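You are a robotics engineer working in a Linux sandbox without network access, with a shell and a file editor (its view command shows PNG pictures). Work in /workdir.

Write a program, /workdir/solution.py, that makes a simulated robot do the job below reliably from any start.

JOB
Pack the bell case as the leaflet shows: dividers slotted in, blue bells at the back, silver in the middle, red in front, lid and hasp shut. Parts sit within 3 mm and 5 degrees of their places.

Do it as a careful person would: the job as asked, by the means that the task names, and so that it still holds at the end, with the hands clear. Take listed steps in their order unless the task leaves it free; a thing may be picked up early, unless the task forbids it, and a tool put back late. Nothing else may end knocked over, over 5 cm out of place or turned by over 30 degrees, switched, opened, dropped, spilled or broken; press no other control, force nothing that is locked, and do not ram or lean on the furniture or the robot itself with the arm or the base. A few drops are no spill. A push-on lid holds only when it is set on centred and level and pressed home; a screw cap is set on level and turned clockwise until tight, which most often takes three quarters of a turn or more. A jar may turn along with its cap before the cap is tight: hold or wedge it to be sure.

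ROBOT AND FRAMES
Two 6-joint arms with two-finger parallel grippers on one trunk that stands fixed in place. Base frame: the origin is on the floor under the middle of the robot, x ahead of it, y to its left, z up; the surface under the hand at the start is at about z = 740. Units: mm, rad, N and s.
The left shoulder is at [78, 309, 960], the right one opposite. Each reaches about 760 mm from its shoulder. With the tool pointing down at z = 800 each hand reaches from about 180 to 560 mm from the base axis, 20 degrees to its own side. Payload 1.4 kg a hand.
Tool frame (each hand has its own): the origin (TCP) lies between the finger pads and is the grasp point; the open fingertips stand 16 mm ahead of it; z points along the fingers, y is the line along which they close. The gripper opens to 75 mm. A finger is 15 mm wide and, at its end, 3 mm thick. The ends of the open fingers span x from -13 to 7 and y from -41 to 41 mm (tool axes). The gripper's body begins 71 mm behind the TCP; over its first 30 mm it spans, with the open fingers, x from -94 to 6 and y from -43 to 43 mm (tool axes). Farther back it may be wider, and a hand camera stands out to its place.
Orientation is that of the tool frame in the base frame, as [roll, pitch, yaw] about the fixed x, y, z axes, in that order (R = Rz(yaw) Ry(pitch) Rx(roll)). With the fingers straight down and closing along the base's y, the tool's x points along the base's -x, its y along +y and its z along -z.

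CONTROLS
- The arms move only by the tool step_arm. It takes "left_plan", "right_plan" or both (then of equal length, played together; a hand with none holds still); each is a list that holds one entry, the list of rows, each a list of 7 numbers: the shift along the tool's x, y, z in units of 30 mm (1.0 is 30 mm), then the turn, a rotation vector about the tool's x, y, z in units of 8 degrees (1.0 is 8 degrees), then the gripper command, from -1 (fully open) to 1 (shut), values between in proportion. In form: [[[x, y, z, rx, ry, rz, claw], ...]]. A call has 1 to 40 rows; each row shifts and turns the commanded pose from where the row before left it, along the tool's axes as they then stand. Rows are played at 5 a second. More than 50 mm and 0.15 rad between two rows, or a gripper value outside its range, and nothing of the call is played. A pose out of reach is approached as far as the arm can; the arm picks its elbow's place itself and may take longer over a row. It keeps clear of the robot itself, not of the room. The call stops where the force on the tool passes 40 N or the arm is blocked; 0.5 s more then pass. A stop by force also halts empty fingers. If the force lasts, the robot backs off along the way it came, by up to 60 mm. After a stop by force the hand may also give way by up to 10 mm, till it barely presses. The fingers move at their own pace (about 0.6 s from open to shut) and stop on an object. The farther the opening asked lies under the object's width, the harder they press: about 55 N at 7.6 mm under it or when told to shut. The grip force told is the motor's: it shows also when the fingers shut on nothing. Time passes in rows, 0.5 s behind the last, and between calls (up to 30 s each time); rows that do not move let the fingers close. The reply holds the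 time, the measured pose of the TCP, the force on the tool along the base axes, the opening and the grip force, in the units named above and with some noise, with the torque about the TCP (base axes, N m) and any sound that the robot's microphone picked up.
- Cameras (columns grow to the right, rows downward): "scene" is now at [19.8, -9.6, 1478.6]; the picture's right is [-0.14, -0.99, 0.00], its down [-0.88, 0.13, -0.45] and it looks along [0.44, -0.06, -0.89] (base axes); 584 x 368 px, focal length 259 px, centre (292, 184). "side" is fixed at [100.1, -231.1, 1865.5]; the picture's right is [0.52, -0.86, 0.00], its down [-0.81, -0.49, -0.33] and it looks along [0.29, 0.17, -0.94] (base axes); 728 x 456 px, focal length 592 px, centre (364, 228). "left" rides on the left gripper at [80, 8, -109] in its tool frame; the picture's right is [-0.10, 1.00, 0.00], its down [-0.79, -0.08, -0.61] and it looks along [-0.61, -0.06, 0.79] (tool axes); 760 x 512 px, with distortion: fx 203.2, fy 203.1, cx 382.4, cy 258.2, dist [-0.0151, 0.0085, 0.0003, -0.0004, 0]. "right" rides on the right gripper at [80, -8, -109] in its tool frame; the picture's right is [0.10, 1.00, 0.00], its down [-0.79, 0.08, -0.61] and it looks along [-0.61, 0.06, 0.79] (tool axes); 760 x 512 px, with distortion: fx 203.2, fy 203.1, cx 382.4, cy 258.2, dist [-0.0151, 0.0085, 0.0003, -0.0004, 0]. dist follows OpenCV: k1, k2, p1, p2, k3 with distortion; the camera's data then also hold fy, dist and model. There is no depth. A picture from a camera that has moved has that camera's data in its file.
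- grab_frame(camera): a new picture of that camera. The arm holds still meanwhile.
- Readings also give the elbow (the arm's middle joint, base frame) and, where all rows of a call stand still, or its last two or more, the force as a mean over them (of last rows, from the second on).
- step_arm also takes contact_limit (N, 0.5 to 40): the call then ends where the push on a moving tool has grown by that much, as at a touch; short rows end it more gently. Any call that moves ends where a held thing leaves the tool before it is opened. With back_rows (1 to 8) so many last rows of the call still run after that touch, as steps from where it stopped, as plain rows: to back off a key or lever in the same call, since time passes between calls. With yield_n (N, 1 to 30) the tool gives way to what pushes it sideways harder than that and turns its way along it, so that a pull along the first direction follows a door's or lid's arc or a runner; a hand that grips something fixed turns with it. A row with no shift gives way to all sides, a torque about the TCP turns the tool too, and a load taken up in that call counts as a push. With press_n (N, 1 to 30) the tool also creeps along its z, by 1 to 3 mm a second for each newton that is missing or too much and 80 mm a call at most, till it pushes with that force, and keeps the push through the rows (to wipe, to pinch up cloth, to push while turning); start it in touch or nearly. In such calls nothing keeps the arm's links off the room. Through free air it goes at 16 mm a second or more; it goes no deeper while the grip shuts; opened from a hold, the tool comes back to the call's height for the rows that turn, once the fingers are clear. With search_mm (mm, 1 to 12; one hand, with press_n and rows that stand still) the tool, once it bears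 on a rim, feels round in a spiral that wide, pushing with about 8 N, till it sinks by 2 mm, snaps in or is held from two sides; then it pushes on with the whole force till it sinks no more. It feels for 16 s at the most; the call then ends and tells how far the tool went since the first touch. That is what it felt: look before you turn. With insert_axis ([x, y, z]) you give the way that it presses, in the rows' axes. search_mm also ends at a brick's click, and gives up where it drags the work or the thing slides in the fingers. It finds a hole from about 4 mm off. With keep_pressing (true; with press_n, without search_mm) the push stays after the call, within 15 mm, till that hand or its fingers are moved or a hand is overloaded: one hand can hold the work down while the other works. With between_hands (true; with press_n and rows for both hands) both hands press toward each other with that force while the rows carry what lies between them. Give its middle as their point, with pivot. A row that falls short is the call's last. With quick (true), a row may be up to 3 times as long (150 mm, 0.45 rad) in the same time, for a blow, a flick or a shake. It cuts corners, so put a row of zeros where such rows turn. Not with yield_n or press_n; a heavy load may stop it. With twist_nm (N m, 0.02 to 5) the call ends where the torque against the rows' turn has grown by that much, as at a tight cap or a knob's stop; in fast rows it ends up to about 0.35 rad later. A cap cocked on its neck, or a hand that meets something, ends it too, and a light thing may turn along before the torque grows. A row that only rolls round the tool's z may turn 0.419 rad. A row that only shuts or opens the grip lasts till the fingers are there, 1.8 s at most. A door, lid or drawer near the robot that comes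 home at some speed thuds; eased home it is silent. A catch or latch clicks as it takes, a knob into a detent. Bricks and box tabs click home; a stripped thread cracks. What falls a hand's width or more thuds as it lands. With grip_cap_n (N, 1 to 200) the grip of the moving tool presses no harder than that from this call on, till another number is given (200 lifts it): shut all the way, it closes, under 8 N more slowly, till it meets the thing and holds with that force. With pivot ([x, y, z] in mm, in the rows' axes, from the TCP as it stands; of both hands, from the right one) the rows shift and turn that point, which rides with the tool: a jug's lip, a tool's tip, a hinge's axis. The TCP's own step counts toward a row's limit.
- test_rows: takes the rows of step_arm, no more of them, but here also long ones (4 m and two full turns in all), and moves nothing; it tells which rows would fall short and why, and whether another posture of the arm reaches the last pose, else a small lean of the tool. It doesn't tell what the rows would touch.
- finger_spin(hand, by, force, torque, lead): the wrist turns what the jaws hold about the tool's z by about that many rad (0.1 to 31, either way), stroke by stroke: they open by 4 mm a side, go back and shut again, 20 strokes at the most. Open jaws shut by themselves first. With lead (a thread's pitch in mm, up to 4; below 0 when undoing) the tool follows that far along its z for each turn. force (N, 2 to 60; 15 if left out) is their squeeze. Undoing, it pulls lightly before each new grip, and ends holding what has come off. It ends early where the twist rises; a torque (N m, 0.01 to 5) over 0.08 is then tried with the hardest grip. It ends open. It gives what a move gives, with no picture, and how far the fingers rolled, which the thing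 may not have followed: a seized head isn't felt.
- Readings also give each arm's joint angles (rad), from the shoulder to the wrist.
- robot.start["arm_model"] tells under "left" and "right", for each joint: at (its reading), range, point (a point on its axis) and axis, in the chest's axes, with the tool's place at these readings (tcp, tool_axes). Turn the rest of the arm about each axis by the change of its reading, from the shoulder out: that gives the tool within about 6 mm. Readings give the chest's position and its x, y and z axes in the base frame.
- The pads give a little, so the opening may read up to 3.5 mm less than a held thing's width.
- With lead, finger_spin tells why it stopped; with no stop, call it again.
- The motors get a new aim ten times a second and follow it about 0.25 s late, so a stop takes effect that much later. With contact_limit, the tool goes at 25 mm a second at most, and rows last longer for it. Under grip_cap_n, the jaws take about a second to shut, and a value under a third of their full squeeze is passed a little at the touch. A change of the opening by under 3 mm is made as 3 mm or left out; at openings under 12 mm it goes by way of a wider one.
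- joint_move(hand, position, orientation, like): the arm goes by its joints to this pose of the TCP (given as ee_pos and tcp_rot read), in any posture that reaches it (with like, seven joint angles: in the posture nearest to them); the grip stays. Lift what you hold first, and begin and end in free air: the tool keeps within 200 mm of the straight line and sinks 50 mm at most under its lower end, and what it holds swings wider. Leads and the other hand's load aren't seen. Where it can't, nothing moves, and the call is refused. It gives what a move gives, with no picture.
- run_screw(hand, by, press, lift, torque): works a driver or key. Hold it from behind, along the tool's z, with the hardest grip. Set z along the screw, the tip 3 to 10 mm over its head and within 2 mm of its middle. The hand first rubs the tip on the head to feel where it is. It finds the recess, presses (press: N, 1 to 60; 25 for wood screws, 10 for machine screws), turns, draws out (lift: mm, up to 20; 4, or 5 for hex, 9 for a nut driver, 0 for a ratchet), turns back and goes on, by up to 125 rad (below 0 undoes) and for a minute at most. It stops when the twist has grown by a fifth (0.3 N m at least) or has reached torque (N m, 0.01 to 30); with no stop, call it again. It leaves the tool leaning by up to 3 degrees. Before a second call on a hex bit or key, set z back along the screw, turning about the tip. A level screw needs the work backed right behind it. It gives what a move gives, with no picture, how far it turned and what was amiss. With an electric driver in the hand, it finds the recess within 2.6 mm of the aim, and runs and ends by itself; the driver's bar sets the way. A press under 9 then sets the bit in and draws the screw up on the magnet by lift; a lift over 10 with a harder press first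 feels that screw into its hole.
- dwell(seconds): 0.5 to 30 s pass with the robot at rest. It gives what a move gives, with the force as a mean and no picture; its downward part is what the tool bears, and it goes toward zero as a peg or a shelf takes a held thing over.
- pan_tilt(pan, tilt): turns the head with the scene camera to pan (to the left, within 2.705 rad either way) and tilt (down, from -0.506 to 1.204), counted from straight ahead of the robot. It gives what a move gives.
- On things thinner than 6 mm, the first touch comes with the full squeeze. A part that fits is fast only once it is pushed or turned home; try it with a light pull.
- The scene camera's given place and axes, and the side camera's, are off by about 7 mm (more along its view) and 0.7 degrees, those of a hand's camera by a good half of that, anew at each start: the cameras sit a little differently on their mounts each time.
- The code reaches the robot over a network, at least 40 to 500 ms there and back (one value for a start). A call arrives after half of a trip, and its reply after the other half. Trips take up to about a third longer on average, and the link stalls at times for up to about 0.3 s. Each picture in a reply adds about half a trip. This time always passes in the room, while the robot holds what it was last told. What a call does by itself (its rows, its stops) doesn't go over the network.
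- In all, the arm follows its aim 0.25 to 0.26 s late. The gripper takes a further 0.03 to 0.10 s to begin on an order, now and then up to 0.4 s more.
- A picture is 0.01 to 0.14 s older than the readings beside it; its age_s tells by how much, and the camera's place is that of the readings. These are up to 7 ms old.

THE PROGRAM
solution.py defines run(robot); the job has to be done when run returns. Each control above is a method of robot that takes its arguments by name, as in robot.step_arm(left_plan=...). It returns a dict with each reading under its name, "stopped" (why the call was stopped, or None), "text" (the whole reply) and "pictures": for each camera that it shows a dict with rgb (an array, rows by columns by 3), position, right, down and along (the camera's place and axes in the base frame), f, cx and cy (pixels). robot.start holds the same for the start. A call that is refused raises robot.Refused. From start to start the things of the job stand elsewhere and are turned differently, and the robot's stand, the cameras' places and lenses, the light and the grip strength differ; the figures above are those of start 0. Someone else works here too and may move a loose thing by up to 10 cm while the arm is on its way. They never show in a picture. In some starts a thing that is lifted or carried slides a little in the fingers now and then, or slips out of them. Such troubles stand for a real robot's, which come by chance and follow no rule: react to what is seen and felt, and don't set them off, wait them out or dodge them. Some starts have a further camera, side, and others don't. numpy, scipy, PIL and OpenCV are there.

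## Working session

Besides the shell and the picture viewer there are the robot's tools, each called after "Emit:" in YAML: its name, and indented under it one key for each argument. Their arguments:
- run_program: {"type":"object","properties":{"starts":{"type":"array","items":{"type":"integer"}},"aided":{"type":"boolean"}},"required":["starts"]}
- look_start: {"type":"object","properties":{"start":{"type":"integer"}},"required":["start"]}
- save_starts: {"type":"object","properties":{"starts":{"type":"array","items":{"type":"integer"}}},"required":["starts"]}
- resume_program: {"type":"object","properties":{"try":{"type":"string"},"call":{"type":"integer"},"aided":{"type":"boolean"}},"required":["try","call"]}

Start 0 reads:
clock: 0.0
left_ee_pos: [278.0, 437.9, 969.1]
left_tcp_rot: [3.128, 0.002, -3.138]
left_force: [0.9, -0.1, 0.1]
left_wrist_torque: [-0.01, -0.02, 0.08]
left_finger_gap: 74.9
left_grip_force: 0.0
left_joint angles: [-0.478, 0.086, 0.0, 1.78, 1.269, 1.583, -0.475]
left_elbow: [98.0, 319.0, 1223.0]
right_ee_pos: [243.2, -484.4, 1012.1]
right_tcp_rot: [-3.127, 0.002, 3.14]
right_force: [0.1, 0.3, -1.2]
right_wrist_torque: [-0.01, 0.0, 0.01]
right_finger_gap: 74.9
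right_grip_force: 0.0
right_joint angles: [-0.677, 0.073, 0.0, 1.62, 1.436, 1.58, -0.674]
right_elbow: [91.0, -325.1, 1223.1]
chest position: [-0.1, -0.1, 960.0]
chest axes: [[1.0, 0.0, 0.0], [0.0, 1.0, 0.0], [0.0, 0.0, 1.0]]
head pan, tilt: [-0.143, 1.105]
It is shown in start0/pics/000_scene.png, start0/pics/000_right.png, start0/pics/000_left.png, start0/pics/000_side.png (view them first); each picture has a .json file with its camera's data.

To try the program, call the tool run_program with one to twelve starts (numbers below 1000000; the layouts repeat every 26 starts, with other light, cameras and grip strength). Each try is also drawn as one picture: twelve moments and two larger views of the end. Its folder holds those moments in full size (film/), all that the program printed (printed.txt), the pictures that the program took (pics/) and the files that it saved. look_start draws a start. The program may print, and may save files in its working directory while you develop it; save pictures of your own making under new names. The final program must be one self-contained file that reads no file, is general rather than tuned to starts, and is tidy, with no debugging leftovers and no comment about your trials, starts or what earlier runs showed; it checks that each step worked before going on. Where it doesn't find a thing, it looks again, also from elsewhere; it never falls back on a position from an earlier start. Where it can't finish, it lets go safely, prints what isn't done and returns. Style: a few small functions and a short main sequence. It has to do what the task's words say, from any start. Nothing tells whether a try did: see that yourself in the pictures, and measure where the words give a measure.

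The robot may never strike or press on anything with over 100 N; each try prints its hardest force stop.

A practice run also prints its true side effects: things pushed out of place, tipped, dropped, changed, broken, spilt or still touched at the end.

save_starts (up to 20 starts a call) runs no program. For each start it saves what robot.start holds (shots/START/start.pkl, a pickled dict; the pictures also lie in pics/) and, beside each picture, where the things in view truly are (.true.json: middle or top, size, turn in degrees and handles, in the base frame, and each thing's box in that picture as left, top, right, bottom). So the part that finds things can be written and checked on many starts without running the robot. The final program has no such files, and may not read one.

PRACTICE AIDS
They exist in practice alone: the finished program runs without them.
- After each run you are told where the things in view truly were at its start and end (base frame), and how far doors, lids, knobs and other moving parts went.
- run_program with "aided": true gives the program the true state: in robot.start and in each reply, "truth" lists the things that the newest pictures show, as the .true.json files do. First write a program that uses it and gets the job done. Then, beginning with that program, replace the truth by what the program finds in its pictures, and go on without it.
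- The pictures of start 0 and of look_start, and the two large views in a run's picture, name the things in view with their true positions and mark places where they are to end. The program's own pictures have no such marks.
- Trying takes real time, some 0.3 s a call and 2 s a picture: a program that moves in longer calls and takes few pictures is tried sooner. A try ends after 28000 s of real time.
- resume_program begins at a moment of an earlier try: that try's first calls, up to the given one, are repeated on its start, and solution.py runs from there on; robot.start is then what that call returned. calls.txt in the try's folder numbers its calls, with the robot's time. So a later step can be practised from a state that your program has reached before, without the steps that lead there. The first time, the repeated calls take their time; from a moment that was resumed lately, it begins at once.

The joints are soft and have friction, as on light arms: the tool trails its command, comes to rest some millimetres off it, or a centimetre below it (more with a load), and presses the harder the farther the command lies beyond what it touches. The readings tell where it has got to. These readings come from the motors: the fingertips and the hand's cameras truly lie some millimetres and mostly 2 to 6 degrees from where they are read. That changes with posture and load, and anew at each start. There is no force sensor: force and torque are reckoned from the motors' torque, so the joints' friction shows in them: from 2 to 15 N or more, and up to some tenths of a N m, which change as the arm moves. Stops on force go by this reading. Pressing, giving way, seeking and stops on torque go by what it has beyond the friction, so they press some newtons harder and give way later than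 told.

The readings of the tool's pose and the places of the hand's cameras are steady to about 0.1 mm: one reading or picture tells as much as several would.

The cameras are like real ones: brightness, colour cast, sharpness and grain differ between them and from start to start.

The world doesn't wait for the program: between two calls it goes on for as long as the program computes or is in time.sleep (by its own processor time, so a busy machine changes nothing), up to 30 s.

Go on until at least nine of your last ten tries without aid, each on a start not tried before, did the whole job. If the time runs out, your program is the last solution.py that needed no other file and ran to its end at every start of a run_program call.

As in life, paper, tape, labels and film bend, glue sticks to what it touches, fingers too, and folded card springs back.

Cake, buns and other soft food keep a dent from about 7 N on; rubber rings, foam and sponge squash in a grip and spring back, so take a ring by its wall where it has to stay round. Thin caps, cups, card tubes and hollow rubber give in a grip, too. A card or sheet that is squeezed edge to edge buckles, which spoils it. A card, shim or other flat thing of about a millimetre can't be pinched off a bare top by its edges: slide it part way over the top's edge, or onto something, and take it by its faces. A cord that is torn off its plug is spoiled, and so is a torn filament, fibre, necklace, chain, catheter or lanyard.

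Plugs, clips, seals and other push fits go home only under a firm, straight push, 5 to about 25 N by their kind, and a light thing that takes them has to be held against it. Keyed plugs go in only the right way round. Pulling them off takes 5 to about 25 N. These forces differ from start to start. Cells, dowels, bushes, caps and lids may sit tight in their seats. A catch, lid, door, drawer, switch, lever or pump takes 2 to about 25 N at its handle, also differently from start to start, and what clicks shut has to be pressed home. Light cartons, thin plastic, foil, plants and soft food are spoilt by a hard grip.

```bash
cd /workdir; ls -laR . | head -60; nproc; free -g; python3 -c "import sys, numpy, scipy, cv2, PIL; print(sys.version, numpy.__version__, scipy.__version__, cv2.__version__, PIL.__version__)"; pip list 2>/dev/null
```

```text
.:
total 16
drwxr-xr-x  4 agent agent 4096 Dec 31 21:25 .
drwxr-xr-x 22 root  root  4096 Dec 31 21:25 ..
drwxr-xr-x  2 agent agent 4096 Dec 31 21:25 pics
drwxr-xr-x  3 agent agent 4096 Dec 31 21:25 start0

./pics:
total 8
drwxr-xr-x 2 agent agent 4096 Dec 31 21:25 .
drwxr-xr-x 4 agent agent 4096 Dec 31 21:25 ..

./start0:
total 12
drwxr-xr-x 3 agent agent 4096 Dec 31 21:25 .
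drwxr-xr-x 4 agent agent 4096 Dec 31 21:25 ..
drwxr-xr-x 2 agent agent 4096 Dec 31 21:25 pics

./start0/pics:
total 2000
drwxr-xr-x 2 agent agent   4096 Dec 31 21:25 .
drwxr-xr-x 3 agent agent   4096 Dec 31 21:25 ..
-rw-r--r-- 1 agent agent    276 Jan  1  1970 000_left.json
-rw-r--r-- 1 agent agent 580960 Jan  1  1970 000_left.png
-rw-r--r-- 1 agent agent    277 Jan  1  1970 000_right.json
-rw-r--r-- 1 agent agent 575128 Jan  1  1970 000_right.png
-rw-r--r-- 1 agent agent    195 Jan  1  1970 000_scene.json
-rw-r--r-- 1 agent agent 344203 Jan  1  1970 000_scene.png
-rw-r--r-- 1 agent agent    197 Jan  1  1970 000_side.json
-rw-r--r-- 1 agent agent 515647 Jan  1  1970 000_side.png
2
               total        used        free      shared  buff/cache   available
Mem:               3           0           3           0           0           3
Swap:              0           0           0
3.13.15 (main, Aug  5 2026, 12:25:43) [GCC 15.3.0] 2.3.5 1.16.1 4.12.0 12.3.0
```

View /workdir/start0/pics/000_scene.png

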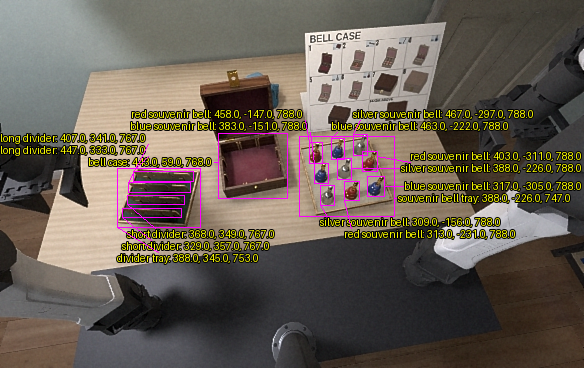

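View /workdir/start0/pics/000_side.png

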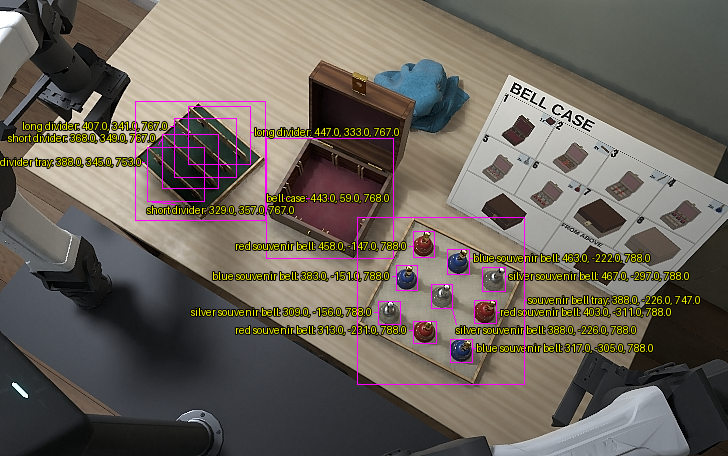

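View /workdir/start0/pics/000_left.png

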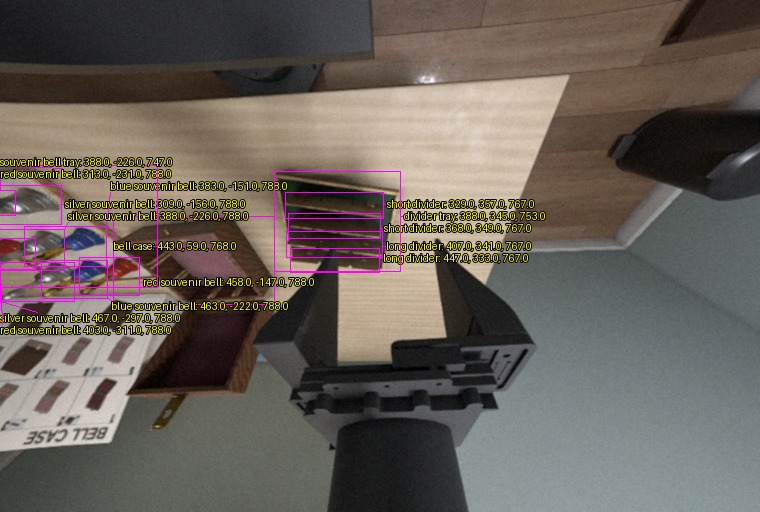

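View /workdir/start0/pics/000_right.png

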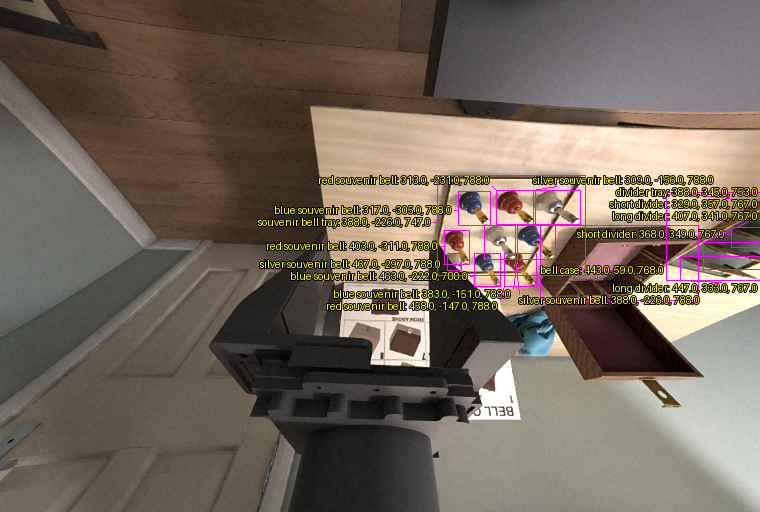

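Emit:
save_starts:
  starts: [0,1,2,3,4,5,6,7,8,9,10,11,12]

```text
shots/0: start.pkl, pics/000_scene.true.json, pics/000_right.true.json, pics/000_left.true.json, pics/000_side.true.json
shots/1: start.pkl, pics/000_scene.true.json, pics/000_right.true.json, pics/000_left.true.json, pics/000_side.true.json
shots/2: start.pkl, pics/000_scene.true.json, pics/000_right.true.json, pics/000_left.true.json, pics/000_side.true.json
shots/3: start.pkl, pics/000_scene.true.json, pics/000_right.true.json, pics/000_left.true.json, pics/000_side.true.json
shots/4: start.pkl, pics/000_scene.true.json, pics/000_right.true.json, pics/000_left.true.json, pics/000_side.true.json
shots/5: start.pkl, pics/000_scene.true.json, pics/000_right.true.json, pics/000_left.true.json, pics/000_side.true.json
shots/6: start.pkl, pics/000_scene.true.json, pics/000_right.true.json, pics/000_left.true.json, pics/000_side.true.json
shots/7: start.pkl, pics/000_scene.true.json, pics/000_right.true.json, pics/000_left.true.json, pics/000_side.true.json
shots/8: start.pkl, pics/000_scene.true.json, pics/000_right.true.json, pics/000_left.true.json, pics/000_side.true.json
shots/9: start.pkl, pics/000_scene.true.json, pics/000_right.true.json, pics/000_left.true.json, pics/000_side.true.json
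shots/10: start.pkl, pics/000_scene.true.json, pics/000_right.true.json, pics/000_left.true.json, pics/000_side.true.json
shots/11: start.pkl, pics/000_scene.true.json, pics/000_right.true.json, pics/000_left.true.json, pics/000_side.true.json
shots/12: start.pkl, pics/000_scene.true.json, pics/000_right.true.json, pics/000_left.true.json, pics/000_side.true.json
```

```bash
cd /workdir; cat start0/pics/*.json; ls -R shots | head -40
```

```text
{"position": [198.2, 443.5, 1078.1], "right": [0.0925, 0.9956, 0.0142], "down": [0.7872, -0.0819, 0.6111], "along": [0.6096, -0.0454, -0.7914], "f": 203.2, "cx": 382.4, "cy": 258.2, "fy": 203.1, "dist": [-0.0151, 0.0085, 0.0003, -0.0004, 0], "model": "radial", "age_s": 0.126}{"position": [163.5, -490.2, 1122.5], "right": [-0.0965, 0.9953, -0.0139], "down": [0.7867, 0.0848, 0.6115], "along": [0.6097, 0.0482, -0.7911], "f": 203.2, "cx": 382.4, "cy": 258.2, "fy": 203.1, "dist": [-0.0151, 0.0085, 0.0003, -0.0004, 0], "model": "radial", "age_s": 0.117}{"position": [19.8, -9.6, 1478.6], "right": [-0.1433, -0.9897, 0.0], "down": [-0.8842, 0.1281, -0.4491], "along": [0.4445, -0.0644, -0.8935], "f": 259.4, "cx": 292.0, "cy": 184.0, "age_s": 0.123}{"position": [100.1, -231.1, 1865.5], "right": [0.5152, -0.8571, 0.0], "down": [-0.8081, -0.4858, -0.3332], "along": [0.2856, 0.1717, -0.9428], "f": 591.7, "cx": 364.0, "cy": 228.0, "age_s": 0.127}shots:
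0
1
10
11
12
2
3
4
5
6
7
8
9

shots/0:
pics
start.pkl

shots/0/pics:
000_left.json
000_left.png
000_left.true.json
000_right.json
000_right.png
000_right.true.json
000_scene.json
000_scene.png
000_scene.true.json
000_side.json
000_side.png
000_side.true.json

shots/1:
pics
start.pkl

shots/1/pics:
000_left.json
000_left.png
```

```bash
cd /workdir; cat shots/0/pics/000_scene.true.json | python3 -m json.tool --compact; python3 -c "
import pickle,pprint
s=pickle.load(open('shots/0/start.pkl','rb'))
for k,v in s.items():
    if k=='pictures':
        for c,p in v.items(): print(c,{a:(b if a!='rgb' else b.shape) for a,b in p.items()})
    else: print(k, v)
"
```

```text
{"time_s":0.0,"things":[{"name":"bell case","centre":[443.0,59.0,768.0],"size":[189.0,179.0,56.0],"yaw":-86.0,"tilt":0,"foot_top_z":[740.0,796.0],"box":[218,133,287,198]},{"name":"long divider","centre":[447.0,333.0,767.0],"size":[171.0,2.0,42.0],"yaw":-101.0,"tilt":0,"foot_top_z":[746.0,788.0],"box":[133,171,193,181]},{"name":"short divider","centre":[368.0,349.0,767.0],"size":[153.0,2.0,42.0],"yaw":-101.0,"tilt":180,"foot_top_z":[746.0,788.0],"box":[127,195,184,204]},{"name":"long divider","centre":[407.0,341.0,767.0],"size":[171.0,2.0,42.0],"yaw":-101.0,"tilt":0,"foot_top_z":[746.0,788.0],"box":[128,182,190,192]},{"name":"short divider","centre":[329.0,357.0,767.0],"size":[153.0,2.0,42.0],"yaw":-101.0,"tilt":180,"foot_top_z":[746.0,788.0],"box":[122,208,181,217]},{"name":"blue souvenir bell","centre":[463.0,-222.0,788.0],"size":[40.0,42.0,84.0],"yaw":93.0,"tilt":0,"foot_top_z":[746.0,830.0],"box":[331,138,344,159]},{"name":"blue souvenir bell","centre":[317.0,-305.0,788.0],"size":[40.0,42.0,84.0],"yaw":93.0,"tilt":0,"foot_top_z":[746.0,830.0],"box":[367,176,384,196]},{"name":"blue souvenir bell","centre":[383.0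,-151.0,788.0],"size":[40.0,42.0,84.0],"yaw":93.0,"tilt":0,"foot_top_z":[746.0,830.0],"box":[314,163,328,183]},{"name":"silver souvenir bell","centre":[309.0,-156.0,788.0],"size":[40.0,42.0,84.0],"yaw":93.0,"tilt":0,"foot_top_z":[746.0,830.0],"box":[320,185,334,205]},{"name":"silver souvenir bell","centre":[467.0,-297.0,788.0],"size":[40.0,42.0,84.0],"yaw":93.0,"tilt":0,"foot_top_z":[746.0,830.0],"box":[353,134,367,155]},{"name":"silver souvenir bell","centre":[388.0,-226.0,788.0],"size":[40.0,42.0,84.0],"yaw":93.0,"tilt":0,"foot_top_z":[746.0,830.0],"box":[337,158,351,179]},{"name":"red souvenir bell","centre":[403.0,-311.0,788.0],"size":[40.0,42.0,84.0],"yaw":-112.0,"tilt":0,"foot_top_z":[746.0,830.0],"box":[362,151,377,171]},{"name":"red souvenir bell","centre":[458.0,-147.0,788.0],"size":[40.0,42.0,84.0],"yaw":93.0,"tilt":0,"foot_top_z":[746.0,830.0],"box":[309,142,322,163]},{"name":"red souvenir bell","centre":[313.0,-231.0,788.0],"size":[40.0,42.0,84.0],"yaw":93.0,"tilt":0,"foot_top_z":[746.0,830.0],"box":[344,181,359,200]},{"name":"divider tray","centre":[388.0,345.0,753.0],"size":[200.0,180.0,26.0],"yaw":-101.0,"tilt":0,"foot_top_z":[740.0,766.0],"box":[117,168,200,227]},{"name":"souvenir bell tray","centre":[388.0,-226.0,747.0],"size":[240.0,240.0,14.0],"yaw":-87.0,"tilt":0,"foot_top_z":[740.0,754.0],"box":[299,136,394,216]}]}
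stopped None
text clock: 0.0
left_ee_pos: [278.0, 437.9, 969.1]
left_tcp_rot: [3.128, 0.002, -3.138]
left_force: [0.9, -0.1, 0.1]
left_wrist_torque: [-0.01, -0.02, 0.08]
left_finger_gap: 74.9
left_grip_force: 0.0
left_joint angles: [-0.478, 0.086, 0.0, 1.78, 1.269, 1.583, -0.475]
left_elbow: [98.0, 319.0, 1223.0]
right_ee_pos: [243.2, -484.4, 1012.1]
right_tcp_rot: [-3.127, 0.002, 3.14]
right_force: [0.1, 0.3, -1.2]
right_wrist_torque: [-0.01, 0.0, 0.01]
right_finger_gap: 74.9
right_grip_force: 0.0
right_joint angles: [-0.677, 0.073, 0.0, 1.62, 1.436, 1.58, -0.674]
right_elbow: [91.0, -325.1, 1223.1]
chest position: [-0.1, -0.1, 960.0]
chest axes: [[1.0, 0.0, 0.0], [0.0, 1.0, 0.0], [0.0, 0.0, 1.0]]
head pan, tilt: [-0.143, 1.105]
clock 0.0
left_ee_pos [278.0, 437.9, 969.1]
left_tcp_rot [3.128, 0.002, -3.138]
left_force [0.9, -0.1, 0.1]
left_wrist_torque [-0.01, -0.02, 0.08]
left_finger_gap 74.9
left_grip_force 0.0
left_joint angles [-0.478, 0.086, 0.0, 1.78, 1.269, 1.583, -0.475]
left_elbow [98.0, 319.0, 1223.0]
right_ee_pos [243.2, -484.4, 1012.1]
right_tcp_rot [-3.127, 0.002, 3.14]
right_force [0.1, 0.3, -1.2]
right_wrist_torque [-0.01, 0.0, 0.01]
right_finger_gap 74.9
right_grip_force 0.0
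right_joint angles [-0.677, 0.073, 0.0, 1.62, 1.436, 1.58, -0.674]
right_elbow [91.0, -325.1, 1223.1]
chest position [-0.1, -0.1, 960.0]
chest axes [[1.0, 0.0, 0.0], [0.0, 1.0, 0.0], [0.0, 0.0, 1.0]]
head pan, tilt [-0.143, 1.105]
scene {'position': array([  19.8,   -9.6, 1478.6]), 'right': array([-0.1433, -0.9897,  0.    ]), 'down': array([-0.8842,  0.1281, -0.4491]), 'along': array([ 0.4445, -0.0644, -0.8935]), 'f': 259.4, 'cx': 292.0, 'cy': 184.0, 'age_s': 0.123, 'rgb': (368, 584, 3)}
right {'position': array([ 163.5, -490.2, 1122.5]), 'right': array([-0.0965,  0.9953, -0.0139]), 'down': array([0.7867, 0.0848, 0.6115]), 'along': array([ 0.6097,  0.0482, -0.7911]), 'f': 203.2, 'cx': 382.4, 'cy': 258.2, 'fy': 203.1, 'dist': array([-0.0151,  0.0085,  0.0003, -0.0004,  0.    ]), 'model': 'radial', 'age_s': 0.117, 'rgb': (512, 760, 3)}
left {'position': array([ 198.2,  443.5, 1078.1]), 'right': array([0.0925, 0.9956, 0.0142]), 'down': array([ 0.7872, -0.0819,  0.6111]), 'along': array([ 0.6096, -0.0454, -0.7914]), 'f': 203.2, 'cx': 382.4, 'cy': 258.2, 'fy': 203.1, 'dist': array([-0.0151,  0.0085,  0.0003, -0.0004,  0.    ]), 'model': 'radial', 'age_s': 0.126, 'rgb': (512, 760, 3)}
side {'position': array([ 100.1, -231.1, 1865.5]), 'right': array([ 0.5152, -0.8571,  0.    ]), 'down': array([-0.8081, -0.4858, -0.3332]), 'along': array([ 0.2856,  0.1717, -0.9428]), 'f': 591.7, 'cx': 364.0, 'cy': 228.0, 'age_s': 0.127, 'rgb': (456, 728, 3)}
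arm_model {'left': {'at': [-0.47805, 0.08482, 0.0, 1.78006, 1.26851, 1.58249, -0.47456], 'range': [[-2.58309, 3.01942], [-1.53589, 2.05949], [0.0, 0.0], [0.03491, 3.05433], [-1.53589, 1.53589], [0.03491, 3.10669], [-2.05949, 2.05949]], 'point': [[60.0, 300.0, -40.9], [77.8, 309.2, 0.0], [77.8, 309.2, 0.0], [97.6, 319.5, 263.0], [321.3, 435.3, 249.4], [356.9, 453.8, 175.8], [321.9, 436.1, 140.1]], 'axis': [[0.0, 0.0, -1.0], [-0.46, 0.8879, 0.0], [0.0, 0.0, 0.0], [-0.46, 0.8879, 0.0], [-0.46, 0.8879, 0.0], [0.8879, 0.46, 0.0081], [-0.0018, -0.0141, 0.9999]], 'slides': [False, False, False, False, False, False, False], 'tcp': [278.1, 437.8, 9.1], 'tool_axes': [[-1.0, -0.0034, -0.0019], [-0.0034, 0.9999, 0.0141], [0.0018, 0.0141, -0.9999]]}, 'right': {'at': [-0.67684, 0.07418, 0.0, 1.62054, 1.43606, 1.5804, -0.6744], 'range': [[-2.58309, 3.01942], [-1.53589, 2.05949], [0.0, 0.0], [0.03491, 3.05433], [-1.53589, 1.53589], [0.03491, 3.10669], [-2.05949, 2.05949]], 'point': [[60.0, -300.0, -40.9], [75.6, -312.5, 0.0], [75.6, -312.5, 0.0], [90.8, -324.8, 263.3], [286.1, -481.7, 292.6], [317.5, -506.9, 219.0], [286.8, -482.7, 183.3]], 'axis': [[0.0, 0.0, 1.0], [0.6264, 0.7795, 0.0], [0.0, 0.0, 0.0], [0.6264, 0.7795, 0.0], [0.6264, 0.7795, 0.0], [-0.7795, 0.6263, -0.0109], [0.0025, -0.0143, -0.9999]], 'slides': [False, False, False, False, False, False, False], 'tcp': [243.2, -484.5, 52.2], 'tool_axes': [[-1.0, 0.0024, -0.0025], [0.0025, 0.9999, -0.0143], [0.0025, -0.0143, -0.9999]]}}
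```

Emit:
save_starts:
  starts: [13,14,15,16,17,18,19,20,21,22,23,24,25]

```text
shots/13: start.pkl, pics/000_scene.true.json, pics/000_right.true.json, pics/000_left.true.json, pics/000_side.true.json
shots/14: start.pkl, pics/000_scene.true.json, pics/000_right.true.json, pics/000_left.true.json, pics/000_side.true.json
shots/15: start.pkl, pics/000_scene.true.json, pics/000_right.true.json, pics/000_left.true.json, pics/000_side.true.json
shots/16: start.pkl, pics/000_scene.true.json, pics/000_right.true.json, pics/000_left.true.json, pics/000_side.true.json
shots/17: start.pkl, pics/000_scene.true.json, pics/000_right.true.json, pics/000_left.true.json, pics/000_side.true.json
shots/18: start.pkl, pics/000_scene.true.json, pics/000_right.true.json, pics/000_left.true.json, pics/000_side.true.json
shots/19: start.pkl, pics/000_scene.true.json, pics/000_right.true.json, pics/000_left.true.json, pics/000_side.true.json
shots/20: start.pkl, pics/000_scene.true.json, pics/000_right.true.json, pics/000_left.true.json, pics/000_side.true.json
shots/21: start.pkl, pics/000_scene.true.json, pics/000_right.true.json, pics/000_left.true.json, pics/000_side.true.json
shots/22: start.pkl, pics/000_scene.true.json, pics/000_right.true.json, pics/000_left.true.json, pics/000_side.true.json
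shots/23: start.pkl, pics/000_scene.true.json, pics/000_right.true.json, pics/000_left.true.json, pics/000_side.true.json
shots/24: start.pkl, pics/000_scene.true.json, pics/000_right.true.json, pics/000_left.true.json, pics/000_side.true.json
shots/25: start.pkl, pics/000_scene.true.json, pics/000_right.true.json, pics/000_left.true.json, pics/000_side.true.json
```

```bash
cd /workdir; python3 -c "
import pickle,json,glob
for i in range(26):
    s=pickle.load(open(f'shots/{i}/start.pkl','rb'))
    th={}
    for f in glob.glob(f'shots/{i}/pics/*.true.json'):
        for t in json.load(open(f))['things']:
            th[(t['name'],tuple(t['centre']))]=t
    print('---',i,list(s['pictures']),s['left_ee_pos'],s['right_ee_pos'],s['chest position'],s['head pan, tilt'])
    for k,t in th.items():
        if 'souvenir bell' in t['name'] and 'tray' not in t['name']:
            continue
        print('   ',t['name'],t['centre'],t['size'],t['yaw'],t['tilt'],t['foot_top_z'], [k for k in t if k not in ('name','centre','size','yaw','tilt','foot_top_z','box')])
    print('   ',set((tuple(t['size']),tuple(t['foot_top_z'])) for t in th.values() if 'souvenir bell' in t['name'] and 'tray' not in t['name']), [t['yaw'] for t in th.values() if 'souvenir bell' in t['name'] and 'tray' not in t['name']])
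"
```

```text
--- 0 ['scene', 'right', 'left', 'side'] [278.0, 437.9, 969.1] [243.2, -484.4, 1012.1] [-0.1, -0.1, 960.0] [-0.143, 1.105]
    bell case [443.0, 59.0, 768.0] [189.0, 179.0, 56.0] -86.0 0 [740.0, 796.0] []
    long divider [447.0, 333.0, 767.0] [171.0, 2.0, 42.0] -101.0 0 [746.0, 788.0] []
    short divider [368.0, 349.0, 767.0] [153.0, 2.0, 42.0] -101.0 180 [746.0, 788.0] []
    long divider [407.0, 341.0, 767.0] [171.0, 2.0, 42.0] -101.0 0 [746.0, 788.0] []
    short divider [329.0, 357.0, 767.0] [153.0, 2.0, 42.0] -101.0 180 [746.0, 788.0] []
    divider tray [388.0, 345.0, 753.0] [200.0, 180.0, 26.0] -101.0 0 [740.0, 766.0] []
    souvenir bell tray [388.0, -226.0, 747.0] [240.0, 240.0, 14.0] -87.0 0 [740.0, 754.0] []
    {((40.0, 42.0, 84.0), (746.0, 830.0))} [93.0, 93.0, 93.0, 93.0, 93.0, 93.0, -112.0, 93.0, 93.0]
--- 1 ['scene', 'right', 'left', 'side'] [298.5, 149.2, 1015.4] [310.1, -123.4, 968.9] [0.2, 0.0, 959.9] [0.279, 1.065]
    bell case [383.0, 168.0, 768.0] [189.0, 179.0, 56.0] -89.0 0 [740.0, 796.0] []
    long divider [413.0, 439.0, 767.0] [171.0, 2.0, 42.0] -86.0 0 [746.0, 788.0] []
    short divider [333.0, 433.0, 767.0] [153.0, 2.0, 42.0] -86.0 180 [746.0, 788.0] []
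    long divider [373.0, 436.0, 767.0] [171.0, 2.0, 42.0] -86.0 0 [746.0, 788.0] []
    short divider [293.0, 430.0, 767.0] [153.0, 2.0, 42.0] -86.0 180 [746.0, 788.0] []Traceback (most recent call last):
  File "<string>", line 13, in <module>
    print('   ',t['name'],t['centre'],t['size'],t['yaw'],t['tilt'],t['foot_top_z'], [k for k in t if k not in ('name','centre','size','yaw','tilt','foot_top_z','box')])
                                      ~^^^^^^^^
KeyError: 'size'
```

```bash
cd /workdir; mkdir -p v; python3 -c "
from PIL import Image
ims=[Image.open(f'shots/{i}/pics/000_scene.png') for i in range(26)]
print([im.size for im in ims])
for k in range(3):
    M=Image.new('RGB',(584*3,368*3))
    for j,im in enumerate(ims[k*9:k*9+9]): M.paste(im,((j%3)*584,(j//3)*368))
    M.save(f'v/m{k}.png')
"
```

```text
[(584, 368), (584, 368), (584, 368), (584, 368), (584, 368), (584, 368), (584, 368), (584, 368), (584, 368), (584, 368), (584, 368), (584, 368), (584, 368), (584, 368), (584, 368), (584, 368), (584, 368), (584, 368), (584, 368), (584, 368), (584, 368), (584, 368), (584, 368), (584, 368), (584, 368), (584, 368)]
```

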